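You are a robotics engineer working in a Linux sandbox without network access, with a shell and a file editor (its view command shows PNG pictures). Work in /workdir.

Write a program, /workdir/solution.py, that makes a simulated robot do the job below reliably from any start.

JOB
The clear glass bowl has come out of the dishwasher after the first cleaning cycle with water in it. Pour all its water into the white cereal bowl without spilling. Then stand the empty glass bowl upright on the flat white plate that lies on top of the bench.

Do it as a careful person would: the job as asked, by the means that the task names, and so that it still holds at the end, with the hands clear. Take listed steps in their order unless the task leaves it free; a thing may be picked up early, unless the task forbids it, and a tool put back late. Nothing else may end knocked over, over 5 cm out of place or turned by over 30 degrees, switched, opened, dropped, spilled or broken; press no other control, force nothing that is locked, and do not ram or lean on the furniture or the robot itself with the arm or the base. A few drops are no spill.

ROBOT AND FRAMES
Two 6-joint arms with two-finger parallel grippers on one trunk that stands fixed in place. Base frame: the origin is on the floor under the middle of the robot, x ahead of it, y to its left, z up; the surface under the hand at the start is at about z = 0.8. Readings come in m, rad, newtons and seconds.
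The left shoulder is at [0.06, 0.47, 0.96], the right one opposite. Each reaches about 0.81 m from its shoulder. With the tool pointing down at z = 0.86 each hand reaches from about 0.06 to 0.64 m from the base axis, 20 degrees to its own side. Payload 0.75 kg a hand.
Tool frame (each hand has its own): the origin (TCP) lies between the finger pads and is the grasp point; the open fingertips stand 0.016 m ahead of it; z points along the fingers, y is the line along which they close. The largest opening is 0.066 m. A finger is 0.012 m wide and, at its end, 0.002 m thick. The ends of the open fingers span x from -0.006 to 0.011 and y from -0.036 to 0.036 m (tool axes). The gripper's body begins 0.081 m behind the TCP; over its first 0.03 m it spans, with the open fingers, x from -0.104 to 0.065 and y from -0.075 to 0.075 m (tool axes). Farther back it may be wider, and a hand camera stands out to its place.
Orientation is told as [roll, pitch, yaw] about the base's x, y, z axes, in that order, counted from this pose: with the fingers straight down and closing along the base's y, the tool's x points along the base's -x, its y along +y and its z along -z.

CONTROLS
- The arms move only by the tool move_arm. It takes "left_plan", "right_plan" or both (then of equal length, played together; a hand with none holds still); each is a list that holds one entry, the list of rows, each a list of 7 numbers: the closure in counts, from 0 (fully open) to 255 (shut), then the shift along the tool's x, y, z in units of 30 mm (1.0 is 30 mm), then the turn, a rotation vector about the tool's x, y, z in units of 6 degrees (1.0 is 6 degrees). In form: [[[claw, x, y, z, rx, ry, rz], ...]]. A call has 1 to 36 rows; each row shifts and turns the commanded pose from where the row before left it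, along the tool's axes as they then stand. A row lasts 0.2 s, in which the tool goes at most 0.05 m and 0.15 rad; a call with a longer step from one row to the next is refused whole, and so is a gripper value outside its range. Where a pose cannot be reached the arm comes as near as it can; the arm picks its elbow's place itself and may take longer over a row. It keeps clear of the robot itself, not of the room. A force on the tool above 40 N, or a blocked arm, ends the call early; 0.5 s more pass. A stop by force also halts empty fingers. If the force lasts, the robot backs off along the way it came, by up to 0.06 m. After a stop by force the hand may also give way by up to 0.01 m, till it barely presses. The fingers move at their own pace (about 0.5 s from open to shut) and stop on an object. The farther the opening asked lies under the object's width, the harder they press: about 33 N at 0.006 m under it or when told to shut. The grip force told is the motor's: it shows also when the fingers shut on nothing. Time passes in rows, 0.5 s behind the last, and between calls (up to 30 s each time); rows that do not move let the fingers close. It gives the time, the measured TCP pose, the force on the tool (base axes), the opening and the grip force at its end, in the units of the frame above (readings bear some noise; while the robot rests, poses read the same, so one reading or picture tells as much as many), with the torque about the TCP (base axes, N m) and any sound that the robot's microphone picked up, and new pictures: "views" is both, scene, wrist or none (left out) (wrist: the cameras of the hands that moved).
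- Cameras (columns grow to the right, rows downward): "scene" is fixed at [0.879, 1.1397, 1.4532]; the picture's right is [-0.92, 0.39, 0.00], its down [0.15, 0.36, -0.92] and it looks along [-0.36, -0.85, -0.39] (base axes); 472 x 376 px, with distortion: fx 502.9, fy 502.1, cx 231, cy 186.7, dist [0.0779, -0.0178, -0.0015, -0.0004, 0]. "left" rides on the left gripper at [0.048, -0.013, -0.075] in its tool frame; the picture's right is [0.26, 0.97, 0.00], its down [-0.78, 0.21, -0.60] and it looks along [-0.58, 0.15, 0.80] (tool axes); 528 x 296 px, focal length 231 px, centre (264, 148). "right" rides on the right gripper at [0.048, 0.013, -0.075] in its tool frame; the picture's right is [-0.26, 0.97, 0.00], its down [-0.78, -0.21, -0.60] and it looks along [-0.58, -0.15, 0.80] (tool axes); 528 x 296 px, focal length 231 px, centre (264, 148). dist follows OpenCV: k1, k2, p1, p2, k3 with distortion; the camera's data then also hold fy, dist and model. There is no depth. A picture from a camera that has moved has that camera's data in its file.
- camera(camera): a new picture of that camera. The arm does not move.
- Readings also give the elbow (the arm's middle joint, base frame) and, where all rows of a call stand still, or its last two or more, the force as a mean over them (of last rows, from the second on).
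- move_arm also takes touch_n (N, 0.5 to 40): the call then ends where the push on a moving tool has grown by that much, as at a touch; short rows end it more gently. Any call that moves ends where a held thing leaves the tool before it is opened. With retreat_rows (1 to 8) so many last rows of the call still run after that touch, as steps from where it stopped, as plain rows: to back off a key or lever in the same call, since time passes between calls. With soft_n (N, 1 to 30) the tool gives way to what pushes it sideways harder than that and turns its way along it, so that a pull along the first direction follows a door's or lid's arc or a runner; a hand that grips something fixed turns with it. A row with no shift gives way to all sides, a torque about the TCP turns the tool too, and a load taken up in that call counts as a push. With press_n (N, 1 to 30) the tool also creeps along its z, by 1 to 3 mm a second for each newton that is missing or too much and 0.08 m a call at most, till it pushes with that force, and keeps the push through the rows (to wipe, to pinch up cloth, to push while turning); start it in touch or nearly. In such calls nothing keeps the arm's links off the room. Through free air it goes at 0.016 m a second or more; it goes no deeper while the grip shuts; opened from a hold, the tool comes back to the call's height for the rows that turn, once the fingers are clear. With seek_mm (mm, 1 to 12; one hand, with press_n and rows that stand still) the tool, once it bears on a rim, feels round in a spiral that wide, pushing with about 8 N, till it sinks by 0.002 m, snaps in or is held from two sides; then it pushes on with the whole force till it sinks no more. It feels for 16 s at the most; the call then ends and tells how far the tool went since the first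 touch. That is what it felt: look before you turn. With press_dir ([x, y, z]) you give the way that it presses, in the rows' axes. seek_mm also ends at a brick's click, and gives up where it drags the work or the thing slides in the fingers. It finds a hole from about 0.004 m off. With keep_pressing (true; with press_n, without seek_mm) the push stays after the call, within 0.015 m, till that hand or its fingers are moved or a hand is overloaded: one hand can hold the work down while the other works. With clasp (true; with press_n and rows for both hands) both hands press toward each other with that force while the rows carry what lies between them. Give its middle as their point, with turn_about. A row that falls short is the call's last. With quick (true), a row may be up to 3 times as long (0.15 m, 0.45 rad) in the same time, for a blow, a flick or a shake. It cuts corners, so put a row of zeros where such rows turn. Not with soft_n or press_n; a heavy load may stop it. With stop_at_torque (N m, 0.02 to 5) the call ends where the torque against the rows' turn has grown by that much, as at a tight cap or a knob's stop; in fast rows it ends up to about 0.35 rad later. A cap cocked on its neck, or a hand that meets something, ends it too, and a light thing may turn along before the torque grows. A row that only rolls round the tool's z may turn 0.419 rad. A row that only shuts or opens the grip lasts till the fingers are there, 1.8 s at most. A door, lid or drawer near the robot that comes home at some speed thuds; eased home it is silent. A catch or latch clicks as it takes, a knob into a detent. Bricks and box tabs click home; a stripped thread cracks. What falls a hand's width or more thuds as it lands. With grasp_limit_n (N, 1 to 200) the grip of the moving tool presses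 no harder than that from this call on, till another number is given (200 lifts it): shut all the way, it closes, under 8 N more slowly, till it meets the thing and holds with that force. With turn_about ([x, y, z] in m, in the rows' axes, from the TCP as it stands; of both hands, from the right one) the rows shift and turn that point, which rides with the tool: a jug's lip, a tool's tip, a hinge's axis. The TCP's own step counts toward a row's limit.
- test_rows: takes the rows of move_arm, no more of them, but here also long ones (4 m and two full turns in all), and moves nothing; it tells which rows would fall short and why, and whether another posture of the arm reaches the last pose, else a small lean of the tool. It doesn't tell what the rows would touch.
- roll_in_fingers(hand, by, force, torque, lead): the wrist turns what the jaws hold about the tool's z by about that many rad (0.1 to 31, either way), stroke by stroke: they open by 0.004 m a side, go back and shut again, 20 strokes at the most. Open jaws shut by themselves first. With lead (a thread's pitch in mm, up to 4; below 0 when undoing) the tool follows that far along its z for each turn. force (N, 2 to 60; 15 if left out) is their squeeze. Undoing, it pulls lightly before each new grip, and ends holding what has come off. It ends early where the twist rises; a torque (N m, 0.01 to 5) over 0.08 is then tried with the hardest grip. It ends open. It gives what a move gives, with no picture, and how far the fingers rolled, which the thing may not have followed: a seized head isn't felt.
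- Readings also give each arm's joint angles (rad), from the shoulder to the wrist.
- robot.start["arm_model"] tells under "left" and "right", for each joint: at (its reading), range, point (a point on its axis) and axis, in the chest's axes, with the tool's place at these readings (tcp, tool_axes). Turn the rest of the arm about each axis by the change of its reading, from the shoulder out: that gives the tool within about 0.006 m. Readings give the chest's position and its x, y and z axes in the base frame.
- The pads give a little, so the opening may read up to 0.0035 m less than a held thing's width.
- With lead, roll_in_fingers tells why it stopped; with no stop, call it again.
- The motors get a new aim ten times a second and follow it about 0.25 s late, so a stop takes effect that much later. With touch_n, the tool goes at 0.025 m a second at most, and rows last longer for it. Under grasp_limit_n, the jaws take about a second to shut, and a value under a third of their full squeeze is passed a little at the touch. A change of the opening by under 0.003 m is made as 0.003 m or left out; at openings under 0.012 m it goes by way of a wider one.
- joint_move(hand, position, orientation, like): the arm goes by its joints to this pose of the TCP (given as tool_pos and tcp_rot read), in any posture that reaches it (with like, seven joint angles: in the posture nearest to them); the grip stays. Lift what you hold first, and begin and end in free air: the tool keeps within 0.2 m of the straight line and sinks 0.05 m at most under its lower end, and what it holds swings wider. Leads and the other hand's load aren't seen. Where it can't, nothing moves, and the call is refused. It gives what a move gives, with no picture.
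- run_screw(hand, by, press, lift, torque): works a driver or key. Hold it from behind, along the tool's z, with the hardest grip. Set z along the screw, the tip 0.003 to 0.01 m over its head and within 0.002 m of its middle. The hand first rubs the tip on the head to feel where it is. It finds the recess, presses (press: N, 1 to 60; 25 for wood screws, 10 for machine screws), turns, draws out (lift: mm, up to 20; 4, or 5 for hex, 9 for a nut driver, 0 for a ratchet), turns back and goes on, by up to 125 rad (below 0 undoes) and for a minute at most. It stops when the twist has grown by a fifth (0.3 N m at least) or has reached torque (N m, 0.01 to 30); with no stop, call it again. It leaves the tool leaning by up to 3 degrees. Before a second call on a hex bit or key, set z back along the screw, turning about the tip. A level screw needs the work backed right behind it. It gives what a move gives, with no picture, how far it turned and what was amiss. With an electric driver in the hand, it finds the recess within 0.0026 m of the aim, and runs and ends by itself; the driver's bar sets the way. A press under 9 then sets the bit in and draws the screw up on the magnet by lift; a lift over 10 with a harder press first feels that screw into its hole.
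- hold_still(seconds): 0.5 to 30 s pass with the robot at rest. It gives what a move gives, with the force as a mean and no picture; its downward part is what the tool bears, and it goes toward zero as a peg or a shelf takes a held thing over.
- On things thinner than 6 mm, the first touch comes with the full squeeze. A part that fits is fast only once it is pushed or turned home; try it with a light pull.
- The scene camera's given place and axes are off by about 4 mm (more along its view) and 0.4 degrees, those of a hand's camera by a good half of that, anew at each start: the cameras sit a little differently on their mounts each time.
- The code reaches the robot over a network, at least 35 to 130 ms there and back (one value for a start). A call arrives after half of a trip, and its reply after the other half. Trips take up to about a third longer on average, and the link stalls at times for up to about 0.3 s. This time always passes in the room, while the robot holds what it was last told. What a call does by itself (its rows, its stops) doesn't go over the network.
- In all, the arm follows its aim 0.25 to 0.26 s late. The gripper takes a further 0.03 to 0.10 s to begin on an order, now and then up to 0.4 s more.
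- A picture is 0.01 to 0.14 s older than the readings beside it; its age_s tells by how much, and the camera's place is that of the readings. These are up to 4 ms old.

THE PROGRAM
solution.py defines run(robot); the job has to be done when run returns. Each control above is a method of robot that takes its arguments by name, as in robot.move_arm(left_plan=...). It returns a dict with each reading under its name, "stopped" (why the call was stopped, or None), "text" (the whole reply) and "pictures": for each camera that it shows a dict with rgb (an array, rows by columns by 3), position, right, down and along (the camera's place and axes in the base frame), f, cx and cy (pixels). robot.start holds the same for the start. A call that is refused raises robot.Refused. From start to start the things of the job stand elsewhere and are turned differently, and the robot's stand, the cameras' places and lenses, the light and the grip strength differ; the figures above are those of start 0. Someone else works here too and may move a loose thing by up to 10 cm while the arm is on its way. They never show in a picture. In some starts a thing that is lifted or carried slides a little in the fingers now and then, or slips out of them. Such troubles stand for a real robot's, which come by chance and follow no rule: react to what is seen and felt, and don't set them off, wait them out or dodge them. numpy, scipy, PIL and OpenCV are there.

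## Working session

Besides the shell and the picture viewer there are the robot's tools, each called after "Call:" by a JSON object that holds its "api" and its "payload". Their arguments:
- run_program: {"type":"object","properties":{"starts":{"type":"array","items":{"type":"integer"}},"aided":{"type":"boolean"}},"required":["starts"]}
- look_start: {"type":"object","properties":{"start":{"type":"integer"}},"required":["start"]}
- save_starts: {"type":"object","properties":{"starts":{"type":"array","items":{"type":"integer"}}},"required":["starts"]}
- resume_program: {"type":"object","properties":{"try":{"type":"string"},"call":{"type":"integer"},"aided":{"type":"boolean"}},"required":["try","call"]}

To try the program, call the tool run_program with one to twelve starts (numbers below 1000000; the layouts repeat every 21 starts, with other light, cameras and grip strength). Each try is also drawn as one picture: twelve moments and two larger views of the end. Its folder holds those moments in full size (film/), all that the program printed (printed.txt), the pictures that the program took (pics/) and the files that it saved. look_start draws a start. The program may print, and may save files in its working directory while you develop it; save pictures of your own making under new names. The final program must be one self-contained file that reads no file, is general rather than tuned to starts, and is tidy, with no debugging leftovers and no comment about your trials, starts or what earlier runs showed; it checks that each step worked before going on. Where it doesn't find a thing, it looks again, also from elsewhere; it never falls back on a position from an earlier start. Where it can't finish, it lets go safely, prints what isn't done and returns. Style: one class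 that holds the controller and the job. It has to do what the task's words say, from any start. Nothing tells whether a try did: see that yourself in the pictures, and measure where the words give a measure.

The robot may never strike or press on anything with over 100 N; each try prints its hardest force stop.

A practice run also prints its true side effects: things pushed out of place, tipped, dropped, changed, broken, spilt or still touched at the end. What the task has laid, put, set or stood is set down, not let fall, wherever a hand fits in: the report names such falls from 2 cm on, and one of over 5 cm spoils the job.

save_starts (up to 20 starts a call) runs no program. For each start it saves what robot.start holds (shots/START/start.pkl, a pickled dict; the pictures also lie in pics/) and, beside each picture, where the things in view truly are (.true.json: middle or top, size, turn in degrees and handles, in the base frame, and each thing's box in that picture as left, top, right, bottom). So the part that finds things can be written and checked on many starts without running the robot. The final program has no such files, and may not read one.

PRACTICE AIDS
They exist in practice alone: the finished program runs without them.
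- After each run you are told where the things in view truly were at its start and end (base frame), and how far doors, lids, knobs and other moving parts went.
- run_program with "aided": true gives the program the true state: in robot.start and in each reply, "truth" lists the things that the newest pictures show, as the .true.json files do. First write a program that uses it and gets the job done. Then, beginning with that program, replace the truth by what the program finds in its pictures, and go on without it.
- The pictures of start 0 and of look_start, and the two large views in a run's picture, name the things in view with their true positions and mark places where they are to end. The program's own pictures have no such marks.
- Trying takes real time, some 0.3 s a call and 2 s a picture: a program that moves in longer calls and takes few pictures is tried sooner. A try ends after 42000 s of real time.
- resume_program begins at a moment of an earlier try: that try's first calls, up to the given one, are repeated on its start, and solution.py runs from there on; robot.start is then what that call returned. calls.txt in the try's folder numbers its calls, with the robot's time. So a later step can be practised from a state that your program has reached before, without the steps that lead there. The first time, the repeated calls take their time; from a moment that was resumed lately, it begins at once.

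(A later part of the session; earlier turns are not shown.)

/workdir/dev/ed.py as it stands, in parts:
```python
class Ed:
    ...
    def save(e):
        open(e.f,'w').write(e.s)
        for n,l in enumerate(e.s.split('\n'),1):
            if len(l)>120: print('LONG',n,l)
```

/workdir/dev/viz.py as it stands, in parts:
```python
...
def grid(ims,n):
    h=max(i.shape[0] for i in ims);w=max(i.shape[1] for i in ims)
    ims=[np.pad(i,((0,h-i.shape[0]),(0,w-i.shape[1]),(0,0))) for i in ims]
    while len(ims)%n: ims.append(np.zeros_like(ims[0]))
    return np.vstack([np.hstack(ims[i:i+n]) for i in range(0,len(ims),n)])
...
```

```bash
cd /workdir/dev; wc main.py; sed -n 1,420p main.py
```

```text
  669  4072 34324 main.py
"""Pours the glass bowl's water into the cereal bowl, then stands the glass bowl on the plate.

The glass bowl is pinched by its wall and carried low. The hand that reaches the cereal bowl pours and sets the
glass bowl down; the hand that reaches the plate takes it from there. The bowl's own frame has its origin under its
foot, z up its axis and x from the pinched wall to the lip that it pours over.
"""
import cv2
import numpy as np
from scipy import ndimage
from scipy.spatial.transform import Rotation

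UP = np.array([0.0, 0.0, 1.0])
TOOL_DOWN = np.diag([-1.0, 1.0, -1.0])
SIDE = {"left": 1, "right": -1}
OTHER = {"left": "right", "right": "left"}
UPPER_ARM, FOREARM, HAND = 0.306, 0.3, 0.2
OPEN, AJAR, LOOSE, SHUT = 0, 60, 110, 255

# The bench and the things on it, in metres. Rims and the glass bowl's wall are given as (radius, height).
BENCH_Z, STAND_X, STAND_Z = 0.8, 0.19, 0.84
CELL = 0.005
BENCH = np.stack(np.meshgrid(np.arange(0.2, 0.69, CELL), np.arange(-0.52, 0.521, CELL), indexing="ij"), -1)
RIM = {"plate": (0.1, 0.019), "cereal": (0.075, 0.067), "glass": (0.074, 0.078)}
TAKEN_FOR = {"plate": [], "cereal": ["plate"], "glass": ["plate", "cereal"]}
WALL = [(0.04, 0.0), (0.06, 0.02), (0.07, 0.045), (0.08, 0.078)]
PLATE_WELL = 0.006
PINCH, LIP = np.array([-0.077, 0.0, 0.079]), np.array([0.078, 0.0, 0.079])

GRIP_DEPTH, GRIP_LEAN, GRIP_SLANT = 0.042, np.radians(20), np.radians(12)
CLEARANCE = 0.02
SLIDE_LIMIT, SLIDE_UNKNOWN = 0.019, 0.028
CHECK_TILT, DRY_TILT, FULL_TILT = 32, 90, 105
TRIES = 8


def about(axis, angle):
    """Rotation matrices about a base axis (0, 1, 2) for one angle or an array of them."""
    turns = Rotation.from_rotvec(np.outer(angle, np.eye(3)[axis]))
    return turns.as_matrix().reshape(np.shape(angle) + (3, 3))


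def bearing(vector):
    return np.arctan2(vector[..., 1], vector[..., 0])


def heading(angle):
    return np.stack([np.cos(angle), np.sin(angle)], -1)


def length(vector):
    return np.linalg.norm(vector, axis=-1)


def ease(count):
    """Fractions from 0 to 1 that start and end slowly."""
    return (1 - np.cos(np.linspace(0, np.pi, int(count) + 1))) / 2


def above(spots, height=0.0):
    """Points at a height over spots of the bench."""
    return np.insert(spots, 2, BENCH_Z + height, axis=-1)


def circle(radius, height, angles=np.linspace(0, 2 * np.pi, 64, endpoint=False)):
    return np.insert(radius * heading(angles), 2, height, axis=-1)


def lattice(*axes):
    return np.stack(np.meshgrid(*axes, indexing="ij"), -1).reshape(-1, len(axes))


def refine(score, trials, spread):
    """The best parameters and their score, found by sampling ever closer round the best trials."""
    rng = np.random.default_rng(0)
    for scale in 0.65 ** np.arange(6):
        best = trials[np.argsort(score(trials))[-16:]]
        trials = np.concatenate([best, np.repeat(best, 30, 0) + scale * rng.normal(0, spread, (480, len(spread)))])
    scores = score(trials)
    return trials[scores.argmax()], scores.max()


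def project(view, points):
    offset = points - view["position"]
    depth = np.maximum(offset @ view["along"], 1e-3)
    x, y = offset @ view["right"] / depth, offset @ view["down"] / depth
    if "dist" in view:
        k1, k2, p1, p2, k3 = view["dist"]
        r = np.minimum(x * x + y * y, 2.0)
        gain = 1 + k1 * r + k2 * r ** 2 + k3 * r ** 3
        x, y = x * gain + 2 * p1 * x * y + p2 * (r + 2 * x * x), y * gain + p1 * (r + 2 * y * y) + 2 * p2 * x * y
    return np.stack([view["f"] * x + view["cx"], view.get("fy", view["f"]) * y + view["cy"]], -1) - 0.5


def sample(layer, pixels):
    """A layer's values at rows of pixels; zero outside the picture."""
    return cv2.remap(layer, np.clip(pixels, -9, 9999).astype(np.float32), None, cv2.INTER_LINEAR)


def line_field(rgb, blur, floor):
    """How clearly a line runs through each pixel, as a vector at twice the angle of the line's normal."""
    grey = cv2.GaussianBlur(np.log(rgb.mean(2, dtype=np.float32) + floor), (0, 0), 0.7)
    gx, gy = cv2.Sobel(grey, -1, 1, 0) / 8, cv2.Sobel(grey, -1, 0, 1) / 8
    tensor = cv2.GaussianBlur(np.dstack([gx * gx - gy * gy, 2 * gx * gy, gx * gx + gy * gy]), (0, 0), blur)
    return tensor[..., :2] / (tensor[..., 2:] + 0.014 ** 2)


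def line_match(field, curves):
    """How well the lines of a field follow curves of pixels, from -1 to 1 at each of their points."""
    tangent = np.gradient(curves, axis=1)
    twice, lines = 2 * np.arctan2(tangent[..., 0], -tangent[..., 1]), sample(field, curves)
    return lines[..., 0] * np.cos(twice) + lines[..., 1] * np.sin(twice)


def study(picture):
    """Adds layers to a picture: what the fingers leave in sight, china, bare wood, edges and lines of glass."""
    def morph(mask, operation, size):
        return cv2.morphologyEx(mask.astype(np.float32), operation, np.ones((size, size)))

    soft = cv2.GaussianBlur(picture["rgb"].astype(np.float32) + 4, (0, 0), 1.0)
    light, warmth = soft.mean(2), np.log(soft[..., 0] / soft[..., 2])
    bench = sample(np.dstack([light, warmth]), project(picture, above(BENCH[16::2, ::2]))).reshape(-1, 2)
    bench = bench[bench[:, 0] >= 0.55 * np.percentile(bench[:, 0], 98)]
    wood_light, wood_warmth = np.median(bench[bench[:, 1] > np.percentile(bench[:, 1], 90) - 0.12], axis=0)
    seen = 1 - morph(morph(light < 0.45 * wood_light, cv2.MORPH_OPEN, 7), cv2.MORPH_DILATE, 7)
    pale = np.clip((wood_warmth - warmth - 0.09) / 0.15, 0, 1)
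    white = pale * np.clip((light / max(wood_light, 1) - 0.7) / 0.25, 0, 1)
    china = morph(morph(white > 0.85, cv2.MORPH_CLOSE, 5), cv2.MORPH_OPEN, 15)
    edges = line_field(picture["rgb"], 0.7, 4) * seen[..., None]
    lines = edges * (1 - morph(china, cv2.MORPH_GRADIENT, 11))[..., None]
    grain = cv2.GaussianBlur(np.dstack([lines, seen]), (0, 0), 30)
    lines -= seen[..., None] * grain[..., :2] / (grain[..., 2:] + 1e-3)
    return dict(picture, seen=seen, warmth=warmth, white=white * seen, dull=(1 - white) * seen,
                wood=(1 - pale) * seen, edges=edges, lines=lines)


def rim_match(view, name, place, margin):
    """How well a thing's rim fits a view; place(ring) lays a ring of the thing at each pose that is tried."""
    radius, height = RIM[name]
    rim = project(view, place(circle(radius, height)))
    if name == "glass":
        return line_match(view["lines"], rim).mean(1)
    inside = sample(view["white"], project(view, place(circle(radius - margin, height))))
    outside = sample(view["dull"], project(view, place(circle(radius + margin, height))))
    return (0.6 * inside * outside + 0.4 * line_match(view["edges"], rim)).mean(1)


class Job:
    def __init__(self, robot):
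        self.robot = robot
        self.state = robot.start
        self.aim = {hand: self.pose(hand) for hand in SIDE}
        self.claw = {hand: OPEN for hand in SIDE}
        self.shoulder, self.eye = {}, {}
        for hand in SIDE:
            self.shoulder[hand] = np.add(robot.start["arm_model"][hand]["point"][1], robot.start["chest position"])
            (tcp, axes), picture = self.pose(hand), robot.start["pictures"][hand]
            ray = picture["along"] - 0.19 * picture["down"]
            self.eye[hand] = axes.T @ (picture["position"] - tcp), axes.T @ ray / length(ray)
        self.at, self.in_scene = {}, {}
        self.front, self.bare, self.surveys = None, None, 0
        self.parked, self.holder = set(), None
        self.yaw, self.slide, self.sag = 0.0, 0.0, 0.02

    # The arms

    def pose(self, hand):
        return (np.array(self.state[hand + "_tool_pos"]),
                Rotation.from_euler("xyz", self.state[hand + "_tcp_rot"]).as_matrix() @ TOOL_DOWN)

    def joints(self, hand, tcp, axes):
        """Joint angles for tool poses, and how far the wrist then is from the shoulder."""
        wrist = tcp - HAND * axes[..., 2] - self.shoulder[hand]
        waist, reach = bearing(wrist), length(wrist)
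        bend = np.arccos(np.clip((reach ** 2 - UPPER_ARM ** 2 - FOREARM ** 2) / (2 * UPPER_ARM * FOREARM), -1, 1))
        upper = np.arccos(wrist[..., 2] / reach) - np.arctan2(FOREARM * np.sin(bend),
                                                              UPPER_ARM + FOREARM * np.cos(bend))
        rest = np.swapaxes(about(2, waist) @ about(1, upper + bend), -1, -2) @ axes
        return np.stack([waist, upper, bend, bearing(rest[..., 2]), np.arccos(np.clip(rest[..., 2, 2], -1, 1)),
                         np.arctan2(rest[..., 2, 1], -rest[..., 2, 0])], -1), reach

    def forward(self, hand, q):
        upper = about(2, q[:, 0]) @ about(1, q[:, 1])
        fore = upper @ about(1, q[:, 2])
        axes = fore @ about(2, q[:, 3]) @ about(1, q[:, 4]) @ about(2, q[:, 5])
        return self.shoulder[hand] + UPPER_ARM * upper[..., 2] + FOREARM * fore[..., 2] + HAND * axes[..., 2], axes

    def margin(self, hand, tcp, axes):
        """What the arm has to spare at these poses, in millimetres of reach or the like of a joint's range."""
        q, reach = self.joints(hand, tcp, axes)
        _, upper, bend, roll, wrist, spin = np.moveaxis(np.degrees(q), -1, 0)
        return np.min([590 - 1000 * reach, 4 * (79 - upper), 2 * (155 - bend), 2 * (170 - abs(roll)),
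                       2 * (wrist - 10), 4 * (124 - wrist), 2 * (170 - abs(spin))], axis=0)

    def follow(self, hand, tcp, axes, step=0.045, rest=0, views="none"):
        """Leads the tool through poses; tells whether it got through them all."""
        rows, (p, r) = [], self.aim[hand]
        for p_next, r_next in zip(np.reshape(tcp, (-1, 3)), np.reshape(axes, (-1, 3, 3))):
            spin = Rotation.from_matrix(r.T @ r_next).as_rotvec()
            count = int(np.ceil(max(1, length(p_next - p) / step, length(spin) / 0.14)))
            shift, spin = (p_next - p) / count, spin / count
            for _ in range(count):
                rows.append([self.claw[hand], *(r.T @ shift / 0.03).tolist(), *(np.degrees(spin) / 6).tolist()])
                p, r = p + shift, r @ Rotation.from_rotvec(spin).as_matrix()
        rows += [[self.claw[hand], 0, 0, 0, 0, 0, 0]] * rest
        self.parked.discard(hand)
        for first in range(0, len(rows), 36):
            self.state = self.robot.move_arm(**{hand + "_plan": [rows[first:first + 36]]}, views=views)
            if self.state["stopped"] or "out of reach" in self.state["text"]:
                self.aim[hand] = self.pose(hand)
                return False
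        self.aim[hand] = p, r
        return True

    def travel(self, hand, tcp, axes, views="none"):
        """Takes an empty hand through free air, by its joints and never under the straight line."""
        start = self.aim[hand][0]
        q0, q1 = self.joints(hand, *self.aim[hand])[0], self.joints(hand, tcp, axes)[0]
        t = ease(max(4, abs(q1 - q0).max() / 0.085, length(tcp - start) / 0.027))[1:]
        path, turns = self.forward(hand, q0 + np.outer(t, q1 - q0))
        path[:, 2] = np.maximum(path[:, 2], start[2] + t * (tcp[2] - start[2]))
        return self.follow(hand, path, turns, views=views)

    def park(self, hand):
        if hand not in self.parked and self.travel(hand, np.array([0.27, 0.3 * SIDE[hand], 1.12]), TOOL_DOWN):
            self.parked.add(hand)

    # Seeing

    def look(self, hand, target, distance, axes=None):
        """Brings a hand's camera to a view of a point through its open fingers."""
        self.park(OTHER[hand])
        place, ray = self.eye[hand]
        if axes is None:
            axes = about(2, bearing(target - self.shoulder[hand])) @ about(1, -0.1) @ TOOL_DOWN
        tcp = target - axes @ (place + distance * ray)
        wrist = tcp - HAND * axes[:, 2] - self.shoulder[hand]
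        tcp[:2] -= max(0, length(wrist) - 0.565) * wrist[:2] / length(wrist[:2])
        self.claw[hand] = OPEN
        self.travel(hand, tcp, axes, "wrist")
        return self.view(hand)

    def picture(self, camera):
        if camera not in self.state.get("pictures", {}):
            self.state = {**self.state, "pictures": self.robot.camera(camera=camera)["pictures"]}
        return self.state["pictures"][camera]

    def view(self, camera):
        """The camera's newest picture with its layers, and the point that its errors of aim turn about."""
        return dict(study(self.picture(camera)), pivot=self.pose(camera)[0] if camera in SIDE else None)

    def fit(self, view, name, spot, span):
        """Where a thing stands within a span of a spot, and how well it fits. A hand's camera may be tilted."""
        riding = view["pivot"] is not None
        pivot = view["pivot"] if riding else np.zeros(3)
        base = self.ground(spot) if name == "glass" else 0.0

        def score(trials):
            tilt = Rotation.from_rotvec(np.insert(trials[:, 2:], 2, 0, axis=1)).as_matrix()
            feet = above(spot + trials[:, None, :2], base) - pivot
            match = rim_match(view, name, lambda ring: pivot + (feet + ring) @ tilt, 0.004 if riding else 0.008)
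            if name == "glass":
                match -= 2 * length(trials[:, 2:]) ** 2 + (length(spot + trials[:, :2] - self.at["cereal"]) < 0.125)
            return match - length(trials[:, 2:]) ** 2

        steps = np.arange(-span, span + 0.001, 0.004 if name == "glass" else 0.008)
        best, match = refine(score, lattice(steps, steps, [0], [0]), [0.004, 0.004, 0.04 * riding, 0.04 * riding])
        return spot + best[:2], match

    def survey(self, *names):
        """Seeks things all over the bench, each time from other places; gives the views, the scene camera's last."""
        rows, distance = [((0.44,), 0.45), ((0.36, 0.53), 0.36), ((0.4, 0.58), 0.3)][min(self.surveys, 2)]
        sweep = np.array([0.1, 0.3]) if len(rows) == 1 else np.array([0.0, 0.15, 0.3]) + 0.015 * (self.surveys % 5)
        self.surveys += 1
        views = [self.look(hand, above([x, y * side]), distance, about(2, -0.3 * side) @ TOOL_DOWN)
                 for hand, side in reversed(SIDE.items()) for x in rows for y in sweep]
        scene, spots = self.view("scene"), above(BENCH.reshape(-1, 1, 2))
        for name in names:
            total, weight = 0, 1
            for view in views + [scene] * (name != "glass"):
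                match = rim_match(view, name, lambda ring: spots + ring[::2], 0.012)
                total += ndimage.maximum_filter(match.reshape(BENCH.shape[:2]), 9)
                weight += sample(view["seen"], project(view, spots + circle(*RIM[name])[::8])).mean(1)
            merit = ndimage.uniform_filter(total / weight.reshape(total.shape), 5)
            for other in TAKEN_FOR[name]:
                merit[length(BENCH - self.at[other]) < RIM[other][0] + 0.04] = -1
            self.at[name] = BENCH.reshape(-1, 2)[merit.argmax()]
            if name != "glass":
                self.in_scene[name] = self.fit(scene, name, self.at[name], 0.05)
        return views + [scene]

    def map_bench(self, views):
        """Finds the bench's front edge, and where nothing but the things of the job would be in the bowl's way."""
        wood = np.array([sample(view["wood"], project(view, above(BENCH))) > 0.5 for view in views])
        wood = ndimage.median_filter(wood, (1, 3, 3))
        self.front = np.median(BENCH[wood[-1].argmax(0), 0, 0])
        clear = wood.any(0) | (BENCH[..., 0] < self.front + 0.03)
        for name in RIM:
            clear |= length(BENCH - self.at[name]) < RIM[name][0] + 0.05
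        self.bare = (ndimage.distance_transform_edt(clear) * CELL > 0.08) & (BENCH[..., 0] > self.front + 0.05)

    def measure(self, hand, name):
        """Measures the place of the cereal bowl or the plate from nearby, helped by the scene camera."""
        for _ in range(TRIES):
            guess = self.at[name]
            view = self.look(hand, above(guess, RIM[name][1]), 0.12 + 2 * RIM[name][0])
            spot, match = self.fit(view, name, guess, 0.12)
            if match < 0.45:
                self.survey(name)
                continue
            self.at[name] = spot
            if length(spot - guess) > 0.04:
                continue
            scene = self.view("scene")
            self.in_scene[name] = seen, match = self.fit(scene, name, spot, 0.04)
            if match > 0.4 and length(seen - spot) < 0.05:
                sight = spot - scene["position"][:2]
                sight /= length(sight)
                self.at[name] = spot + 0.55 * (seen - spot) - 0.35 * sight * (sight @ (seen - spot))
            return
        raise RuntimeError(f"the {name} could not be made out")

    def has_moved(self, name):
        """Tells by the scene camera whether the cereal bowl or the plate has moved, and follows it."""
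        scene, (before, match_before) = self.view("scene"), self.in_scene[name]
        now, match = self.fit(scene, name, before, 0.11)
        if min(match, match_before) < 0.35 or length(now - before) < 0.012:
            return False
        self.at[name] = self.at[name] + now - before
        self.in_scene[name] = now, match
        return True

    def find_glass(self, hand, wanted):
        """Looks at the standing glass bowl from nearby, following or seeking it if it is not where it was."""
        for attempt in range(TRIES):
            if not self.reaches(hand) and self.reaches(OTHER[hand]):
                hand = OTHER[hand]
            guess = self.at["glass"]
            axes = about(2, self.best_yaw(hand, guess, wanted)) @ self.grip_axes(hand)
            view = self.look(hand, above(guess, self.ground(guess) + RIM["glass"][1]), 0.22 + attempt % 2 / 25, axes)
            spot, match = self.fit(view, "glass", guess, 0.12)
            if match > (0.26 if length(spot - guess) < 0.06 else 0.38):
                self.at["glass"] = spot
                if length(spot - guess) < 0.035:
                    return view
            elif attempt > 0:
                self.survey("glass")
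        raise RuntimeError("the glass bowl was not found standing upright")

    def has_water(self, view):
        """Water shows as a disc that is less warm in colour than the wood round it."""
        rings = np.stack([circle(radius, 0.012) for radius in (0.01, 0.02, 0.03, 0.07, 0.08)])
        pixels = project(view, above(self.at["glass"]) + rings)
        warmth = np.where(sample(view["seen"], pixels) > 0.99, sample(view["warmth"], pixels), np.nan)
        return np.nanmedian(warmth[3:]) - np.nanmedian(warmth[:3]) > 0.06

    def is_holding(self, hand):
        return self.state[hand + "_gripper_width"] > 0.0015

    def is_firm(self, hand, limit=SLIDE_LIMIT):
        """Measures from the near rim how far the bowl has slid in the fingers; tells whether the grip is good."""
        picture, (tcp, axes) = self.picture(hand), self.pose(hand)
        field, wall = line_field(picture["rgb"], 2.5, 20), about(1, -GRIP_LEAN)
        bowl_axes = axes @ self.grip_axes(hand).T
        arc = circle(-PINCH[0], PINCH[2], np.pi - SIDE[hand] * np.radians(np.linspace(-25, 75, 36))) - PINCH

        def score(trials):
            turn = Rotation.from_rotvec(trials[:, 1:] @ wall[:, :2].T).as_matrix()
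            rim = arc @ np.swapaxes(turn, 1, 2) + (GRIP_DEPTH - trials[:, None, :1]) * wall[:, 2]
            match = line_match(field, project(picture, tcp + rim @ bowl_axes.T)).mean(1)
            return match - 0.25 * abs(trials[:, 1:]).sum(1) - 2 * np.maximum(trials[:, 0], 0)

        trials = lattice(np.arange(-0.012, 0.03, 0.002), np.linspace(-0.3, 0.3, 11), np.linspace(-0.1, 0.2, 5))
        (slide, swing, hang), match = refine(score, trials, [0.001, 0.02, 0.02])
        self.slide = np.clip(slide, 0, SLIDE_UNKNOWN) if match > 0.35 else SLIDE_UNKNOWN
        return self.is_holding(hand) and self.slide < limit and max(abs(swing), hang) < 0.25

    # Planning

    def grip_axes(self, hand):
        """The tool's axes in the bowl's frame."""
        return about(1, -GRIP_LEAN) @ about(2, -SIDE[hand] * np.pi / 2) @ TOOL_DOWN @ about(1, -GRIP_SLANT)

    def tool(self, hand, feet, bowl_axes):
        """The tool's poses for poses of the bowl that it holds."""
        pinch = PINCH - (GRIP_DEPTH - self.slide) * about(1, -GRIP_LEAN)[:, 2]
        return feet + bowl_axes @ pinch, bowl_axes @ self.grip_axes(hand)

    def ground(self, spot):
        return PLATE_WELL if length(spot - self.at["plate"]) < RIM["plate"][0] else 0.0

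    def gap(self, spots):
        """The free way from spots to the cereal bowl or the plate, whichever is nearer."""
        return np.min([length(spots - self.at[name]) - RIM[name][0] for name in ("cereal", "plate")], axis=0)

    def grips(self, hand, spots):
        """The ways that the bowl's frame may point for a hand at each spot, and how good each is."""
        spots = spots[..., None, :]
        yaws = bearing(spots - self.shoulder[hand][:2]) + SIDE[hand] * np.radians(np.arange(-45, 151, 7.5))
        tcp, axes = self.tool(hand, above(spots), about(2, yaws))
        merit = np.minimum(self.margin(hand, tcp + 0.05 * UP, axes), self.margin(hand, tcp - 0.1 * axes[..., 2], axes))
        knuckle = (tcp + axes @ [0, -0.06 * SIDE[hand], -0.07])[..., :2]
        return yaws, np.minimum(merit, 2000 * (length(knuckle - self.at["cereal"]) - RIM["cereal"][0] - 0.025))

    def best_yaw(self, hand, spot, wanted):
        yaws, merit = self.grips(hand, spot)
        return yaws[np.argmax(np.minimum(merit, 50) - 12 * abs(yaws - wanted))]

    def reaches(self, hand):
        return self.grips(hand, self.at["glass"])[1].max() > 5

    def free_spot(self, hands, near):
        """A bare spot for the glass bowl that the hands reach well, near the given places."""
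        spots, bare = BENCH[::3, ::3].reshape(-1, 2), self.bare[::3, ::3].ravel()
        fitting = (self.gap(spots) > 0.1) & (length(spots - near[0]) < 0.4)
        spots, bare = spots[fitting], bare[fitting]
        margin = np.min([self.grips(hand, spots)[1].max(1) for hand in hands], axis=0)
        room = np.minimum(self.gap(spots), 0.13) + np.minimum(spots[:, 0] - self.front, 0.11)
        merit = np.minimum(margin, 50) + 2 * np.minimum(margin, 15) + 600 * room + 200 * bare
        return spots[np.argmax(merit - 100 * sum(length(spots - place) for place in near))]
```

```bash
cd /workdir/dev; sed -n 420,670p main.py
```

```text
    def glide(self, spots, bowl_axes):
        """Feet for the bowl over a row of spots: low, yet clear of what is under it, and rising in good time."""
        points = np.concatenate([circle(*ring)[::4] for ring in WALL]) @ np.swapaxes(bowl_axes, -1, -2)
        under = points[..., :2] + spots[:, None]
        floor = np.where(under[..., 0] < STAND_X, STAND_Z - BENCH_Z, 0.005)
        for name in ("cereal", "plate"):
            floor = np.maximum(floor, RIM[name][1] * (length(under - self.at[name]) < RIM[name][0] + 0.015))
        need, index = (floor + CLEARANCE + self.sag - points[..., 2]).max(1), np.arange(len(spots))
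        return above(spots, (need - 0.012 * abs(index[:, None] - index)).max(1))

    def pour_path(self, plan, tilts):
        """Poses of the bowl that bring its lip over the middle of the cereal bowl as it tilts.

        A plan gives the bowl's yaw when upright and at full tilt, and how far round the cereal bowl it starts.
        """
        yaw = np.interp(tilts, [0, FULL_TILT], plan[:2])
        round_by = plan[2] * np.cos(np.interp(tilts, [0, 24], [0, np.pi / 2])) ** 2
        back = np.interp(tilts, [0, 20, 40, 60, 100], [0.1, 0.05, 0.02, 0.008, 0.0])
        back += (about(1, np.radians(tilts)) @ LIP)[:, 0]
        bowl_axes = about(2, yaw) @ about(1, np.radians(tilts))
        return self.glide(self.at["cereal"] - back[:, None] * heading(yaw + round_by), bowl_axes), bowl_axes

    def pour_start(self, plan):
        return self.pour_path(plan, np.zeros(1))[0][0, :2]

    def plan_pour(self, hand):
        """The arm's margin for the best pour and its plan. A good pour starts over the bench, near the glass bowl."""
        options, ahead = [], bearing(self.at["cereal"] - self.shoulder[hand][:2])
        for first, change, round_by in lattice(np.arange(50, 121, 10), [0, 15, 30], np.arange(0, 76, 15)):
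            plan = SIDE[hand] * np.radians([first, first + change, round_by]) + [ahead, ahead, 0]
            feet, bowl_axes = self.pour_path(plan, np.array([0, 8, 16, 24, 40, 60, 80, FULL_TILT]))
            margin = self.margin(hand, *self.tool(hand, feet, bowl_axes)).min()
            merit = min(margin, 52) + min(margin, 35) + np.minimum(feet[:3, 0] - self.front, 0.07) @ [400, 150, 300]
            merit -= 0.1 * change + 0.3 * round_by + 100 * length(feet[0, :2] - self.at["glass"])
            options.append((merit, margin, tuple(plan)))
        return max(options)[1:]

    # Handling the glass bowl

    def take(self, hand, wanted):
        """Pinches the bowl's wall, at about the wanted yaw, and lifts it; tells whether the grip is good."""
        self.slide = 0.0
        self.find_glass(hand, wanted)
        if hand in self.parked or not self.reaches(hand):
            return False
        self.yaw = self.best_yaw(hand, self.at["glass"], wanted)
        tcp, axes = self.standing(hand)
        for height, tolerance in ((0.1, 0.028), (0.08, 0.012)):
            if not self.follow(hand, tcp - height * axes[:, 2], axes, step=0.025, views="wrist"):
                return False
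            view = self.view(hand)
            spot, match = self.fit(view, "glass", self.at["glass"], 0.016)
            elsewhere, rival = self.fit(view, "glass", self.at["glass"], 0.1)
            if (match < 0.2 or length(spot - self.at["glass"]) > tolerance
                    or rival > 1.2 * match and length(elsewhere - spot) > 0.015):
                return False
            self.at["glass"] = spot
            tcp, axes = self.standing(hand)
        self.claw[hand] = AJAR
        down = np.linspace(0.07, 0, 7)[:, None]
        if not (self.follow(hand, tcp - down * axes[:, 2], [axes] * len(down)) and self.settle(hand, tcp)):
            self.release(hand)
            return False
        self.claw[hand], self.holder = SHUT, hand
        self.follow(hand, *self.aim[hand], rest=1)
        if self.is_holding(hand) and self.follow(hand, self.aim[hand][0] + 0.048 * UP, axes, 0.012, views="wrist"):
            self.sag = np.clip(self.aim[hand][0][2] - self.pose(hand)[0][2] - 0.01, 0.012, 0.03)
            if self.is_firm(hand):
                return True
        self.set_down(hand)
        return False

    def standing(self, hand):
        """The tool's pose on the bowl as it stands at its spot."""
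        return self.tool(hand, above(self.at["glass"], self.ground(self.at["glass"])), about(2, self.yaw))

    def settle(self, hand, tcp):
        """Makes up for the joints' friction; fails where something keeps the tool far from its place."""
        for _ in range(2):
            error = tcp - self.pose(hand)[0]
            if length(error) < 0.004:
                break
            if length(error) > 0.025 or not self.follow(hand, self.aim[hand][0] + error, self.aim[hand][1]):
                return False
        return True

    def carry(self, hand, goal, yaw):
        """Carries the bowl upright and low to a spot; tells whether it got there."""
        for _ in range(3):
            start = self.at["glass"]
            t = ease(max(4, length(goal - start) / 0.018, abs(yaw - self.yaw) / 0.085))
            bowl_axes = about(2, self.yaw + t * (yaw - self.yaw))
            feet = self.glide(start + np.outer(t, goal - start), bowl_axes)
            if self.follow(hand, *self.tool(hand, feet, bowl_axes), step=0.032, views="both"):
                self.at["glass"], self.yaw = goal, yaw
                return True
            self.locate_held(hand)
            if not self.is_holding(hand):
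                break
        return False

    def locate_held(self, hand):
        """Takes the upright bowl's spot and yaw from the hand's readings."""
        tcp, axes = self.pose(hand)
        bowl_axes = axes @ self.grip_axes(hand).T
        self.at["glass"] = (tcp - self.tool(hand, np.zeros(3), bowl_axes)[0])[:2]
        self.yaw += bearing(bowl_axes[:, 0] @ about(2, self.yaw))

    def set_down(self, hand):
        """Lowers the bowl where it is until it stands, and lets go."""
        if self.is_holding(hand):
            self.slide = min(self.slide, 0.012)
            tcp, axes = self.standing(hand)
            self.follow(hand, tcp - 0.012 * UP, axes, step=0.007)
        self.release(hand)

    def release(self, hand):
        tcp, axes = self.aim[hand]
        self.claw[hand], self.holder = LOOSE, None
        self.follow(hand, tcp + 0.006 * UP, axes, rest=2)
        self.follow(hand, tcp - 0.1 * axes[:, 2] + 0.02 * UP, axes, step=0.015)

    def put(self, hand, spot):
        if self.is_holding(hand) and not self.carry(hand, spot, self.best_yaw(hand, spot, self.yaw)):
            self.put_aside(hand)
        else:
            self.set_down(hand)

    def put_aside(self, hand):
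        """Sets the bowl down on the nearest free spot."""
        here = self.at["glass"]
        on_bench = self.bare.ravel()[length(BENCH - here).argmin()]
        if self.is_holding(hand) and not (on_bench and self.gap(here) > 0.085):
            spot = self.free_spot([hand], [here, here])
            self.carry(hand, spot, self.best_yaw(hand, spot, self.yaw))
        self.set_down(hand)

    def bring_within_reach(self, hand, next_place):
        """Has the other hand move the bowl if this one can't get at it; tells whether it could already."""
        if self.reaches(hand):
            return True
        giver = OTHER[hand]
        if not self.reaches(giver):
            self.survey("glass")
            return False
        spot = self.free_spot(SIDE, [self.at["glass"], next_place, next_place])
        if self.take(giver, self.best_yaw(giver, spot, bearing(spot - self.shoulder[giver][:2]))):
            self.put(giver, spot)
        return False

    def pour(self, hand, plan):
        """Tilts the held bowl over the cereal bowl and rights it again; tells whether it was tilted all the way."""
        for _ in range(3):
            if not (self.carry(hand, self.pour_start(plan), plan[0]) and self.is_firm(hand)):
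                return False
            if not self.has_moved("cereal"):
                break
            plan = self.plan_pour(hand)[1]
        else:
            return False
        rows = 9 + 10 * abs(plan[2])
        begin = self.tool(hand, *self.pour_path(plan, CHECK_TILT * ease(rows)))
        slowly = np.concatenate([np.linspace(CHECK_TILT, DRY_TILT, 36), np.linspace(DRY_TILT, FULL_TILT, 5)[1:]])
        finish = self.tool(hand, *self.pour_path(plan, slowly))
        path = [np.concatenate([first, second[3::3]]) for first, second in zip(begin, finish)]
        poured = (self.follow(hand, *begin, views="both")
                  and self.is_firm(hand, SLIDE_LIMIT + 0.004) and not self.has_moved("cereal")
                  and self.follow(hand, *finish, rest=3))
        self.retrace(hand, *path)
        return poured

    def retrace(self, hand, tcp, axes):
        """Goes back to the start of a path from the pose of it that the tool is nearest to."""
        for _ in range(3):
            nearest = length((axes - self.aim[hand][1]).reshape(-1, 9)).argmin()
            if self.follow(hand, tcp[nearest::-1], axes[nearest::-1], views="wrist"):
                return

    # The job

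    def empty_glass(self, placer):
        hand, pours = max(SIDE, key=lambda hand: self.plan_pour(hand)[0]), 0
        self.measure(hand, "cereal")
        for _ in range(2 * TRIES):
            if self.has_moved("cereal"):
                self.measure(hand, "cereal")
            margin, plan = self.plan_pour(hand)
            if margin < 0:
                raise RuntimeError("no arm can pour where the cereal bowl stands")
            handover = self.free_spot({hand, placer}, [self.pour_start(plan), self.at["plate"]])
            if not (self.bring_within_reach(hand, self.pour_start(plan)) and self.take(hand, plan[0])):
                continue
            poured = self.pour(hand, plan)
            if poured and self.is_firm(hand, SLIDE_UNKNOWN) and self.gap(handover) > 0.1:
                self.put(hand, handover)
            else:
                self.put_aside(hand)
            pours += poured
            if poured and (not self.has_water(self.find_glass(hand, self.yaw)) or pours > 1):
                return
        raise RuntimeError("the glass bowl could not be emptied")

    def stand_on_plate(self, hand):
        self.measure(hand, "plate")
        for _ in range(2 * TRIES):
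            if not (self.bring_within_reach(hand, self.at["plate"])
                    and self.take(hand, bearing(self.at["glass"] - self.shoulder[hand][:2]))):
                continue
            if not self.carry_over_plate(hand):
                self.put_aside(hand)
                continue
            self.set_down(hand)
            view = self.find_glass(hand, self.yaw)
            plate, match = self.fit(view, "plate", self.at["plate"], 0.11)
            if match > 0.4:
                self.at["plate"] = plate
                self.in_scene["plate"] = self.fit(self.view("scene"), "plate", plate, 0.04)
            if length(self.at["glass"] - self.at["plate"]) < 0.035:
                return
        raise RuntimeError("the glass bowl would not stand in the middle of the plate")

    def carry_over_plate(self, hand):
        for _ in range(3):
            goal = self.at["plate"]
            if not self.carry(hand, goal, self.best_yaw(hand, goal, SIDE[hand] * np.pi / 4)):
                break
            if not self.has_moved("plate"):
                self.is_firm(hand)
                return True
        return False

    def run(self):
        to_do = ["pour the water into the cereal bowl", "stand the glass bowl on the plate"]
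        try:
            self.map_bench(self.survey(*RIM))
            placer = max(SIDE, key=lambda hand: self.grips(hand, self.at["plate"])[1].max())
            for step in (self.empty_glass, self.stand_on_plate):
                step(placer)
                to_do.pop(0)
        except (RuntimeError, self.robot.Refused) as trouble:
            print(f"Not done: {'; '.join(to_do)}. Reason: {trouble}.")
            if self.holder:
                self.put_aside(self.holder)
        for hand in SIDE:
            self.park(hand)


def run(robot):
    Job(robot).run()
```

```bash
cd /workdir; ls runs/024_start5 runs/024_start5/pics; cat dev/viz.py | head -60; cat dev/logs.py
```

```text
runs/024_start5:
calls.txt
film
film.png
log.pkl
out.txt
pics
printed.txt
solution.py

runs/024_start5/pics:
000_left.json
000_left.png
000_right.json
000_right.png
000_scene.json
000_scene.png
002_right.json
002_right.png
003_right.json
003_right.png
006_left.json
006_left.png
007_left.json
007_left.png
009_scene.json
009_scene.png
010_left.json
010_left.png
011_scene.json
011_scene.png
012_left.json
012_left.png
013_left.json
013_left.png
014_left.json
014_left.png
019_left.json
019_left.png
021_left.json
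021_left.png
021_scene.json
021_scene.png
022_left.json
022_left.png
022_scene.json
022_scene.png
026_left.json
026_left.png
028_left.json
028_left.png
028_scene.json
028_scene.png
033_left.json
033_left.png
036_right.json
036_right.png
037_scene.json
037_scene.png
038_right.json
038_right.png
040_right.json
040_right.png
041_right.json
041_right.png
046_right.json
046_right.png
047_right.json
047_right.png
047_scene.json
047_scene.png
052_right.json
052_right.png
053_scene.json
053_scene.png
054_right.json
054_right.png
056_right.json
056_right.png
057_right.json
057_right.png
062_right.json
062_right.png
063_right.json
063_right.png
063_scene.json
063_scene.png
068_right.json
068_right.png
import numpy as np, cv2
def project(p,P):
    d=np.asarray(P,float)-p['position']
    z=d@p['along']; x=d@p['right']/z; y=d@p['down']/z
    if 'dist' in p:
        k1,k2,p1,p2,k3=p['dist']; r=x*x+y*y; g=1+k1*r+k2*r*r+k3*r**3
        x,y=x*g+2*p1*x*y+p2*(r+2*x*x), y*g+p1*(r+2*y*y)+2*p2*x*y
    uv=np.stack([p['f']*x+p['cx'],p.get('fy',p['f'])*y+p['cy']],-1)
    uv[z<0.01]=np.nan
    return uv
def circ(c,r,z,n=60):
    a=np.linspace(0,2*np.pi,n,endpoint=False)
    return np.stack([c[0]+r*np.cos(a),c[1]+r*np.sin(a),np.full(n,z)],-1)
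def dots(im,uv,k,col):
    for u,v in uv:
        if np.isfinite(u) and abs(u)<5000 and abs(v)<5000: cv2.circle(im,(int(round((u)*k-.5)),int(round((v)*k-.5))),1,col,-1)
def overlay(p,tr,k=2):
    im=cv2.resize(p['rgb'],None,fx=k,fy=k,interpolation=cv2.INTER_CUBIC)
    for n,t in tr.items():
        if n in('glass bowl','used cereal bowl','side plate'):
            dots(im,project(p,circ(t['centre'],t['size'][0]/2,t['foot_top_z'][1])),k,(255,0,0))
    return im
def grid(ims,n):
    h=max(i.shape[0] for i in ims);w=max(i.shape[1] for i in ims)
    ims=[np.pad(i,((0,h-i.shape[0]),(0,w-i.shape[1]),(0,0))) for i in ims]
    while len(ims)%n: ims.append(np.zeros_like(ims[0]))
    return np.vstack([np.hstack(ims[i:i+n]) for i in range(0,len(ims),n)])
def save(f,im): cv2.imwrite(f,im[:,:,::-1])
import pickle, glob, numpy as np
NAMES={'glass':'glass bowl','cereal':'used cereal bowl','plate':'side plate'}
def runs(pat='00[78]_start*'): return sorted(glob.glob('/workdir/runs/'+pat),key=lambda p:int(p.split('start')[-1]))
def load(d):
    log=pickle.load(open(d+'/log.pkl','rb')); tr={}; out=[]
    for name,k,o in log:
        for t in o.get('truth') or []: tr[t['name']]=t
        out.append((name.split(':')[-1],k,o,dict(tr)))
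    return out
```

```bash
cd /workdir/dev; python3 -c "
import cv2,viz
ims=[cv2.imread('/workdir/runs/024_start5/pics/'+n+'.png')[:,:,::-1] for n in ['047_right','052_right','053_scene','062_right','063_right','068_right']]
ims=[cv2.resize(i,None,fx=1.4,fy=1.4) for i in ims]
viz.save('/tmp/a.png',viz.grid(ims,2))
"; python3 t6.py '024_start5'
```

```text
024_start5 side plate call 50 -> 51
     49 follow<follow<take<g         102.3 [ 0.427 -0.266  0.81 ] fresh [0.665, 0.098]
     50 follow<follow<carry<g        106.1 [ 0.427 -0.266  0.81 ] fresh [0.665, 0.114]
     51 follow<follow<set_down<g     108.6 [ 0.431 -0.264  0.822] fresh [0.665, 0.096]
     52 follow<follow<release<set_do 109.7 [ 0.427 -0.266  0.81 ] fresh [0.665, 0.09]
     53 follow<follow<release<set_do 111.9 [ 0.427 -0.266  0.81 ] fresh [0.665, 0.147]
024_start5 side plate call 51 -> 52
     50 follow<follow<carry<g        106.1 [ 0.427 -0.266  0.81 ] fresh [0.659, 0.103]
     51 follow<follow<set_down<g     108.6 [ 0.431 -0.264  0.822] fresh [0.659, 0.088]
     52 follow<follow<release<set_do 109.7 [ 0.427 -0.266  0.81 ] fresh [0.659, 0.083]
     53 follow<follow<release<set_do 111.9 [ 0.427 -0.266  0.81 ] fresh [0.659, 0.136]
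     54 follow<follow<travel<look    113.5 [ 0.427 -0.266  0.81 ] fresh [0.659, 0.154]
```

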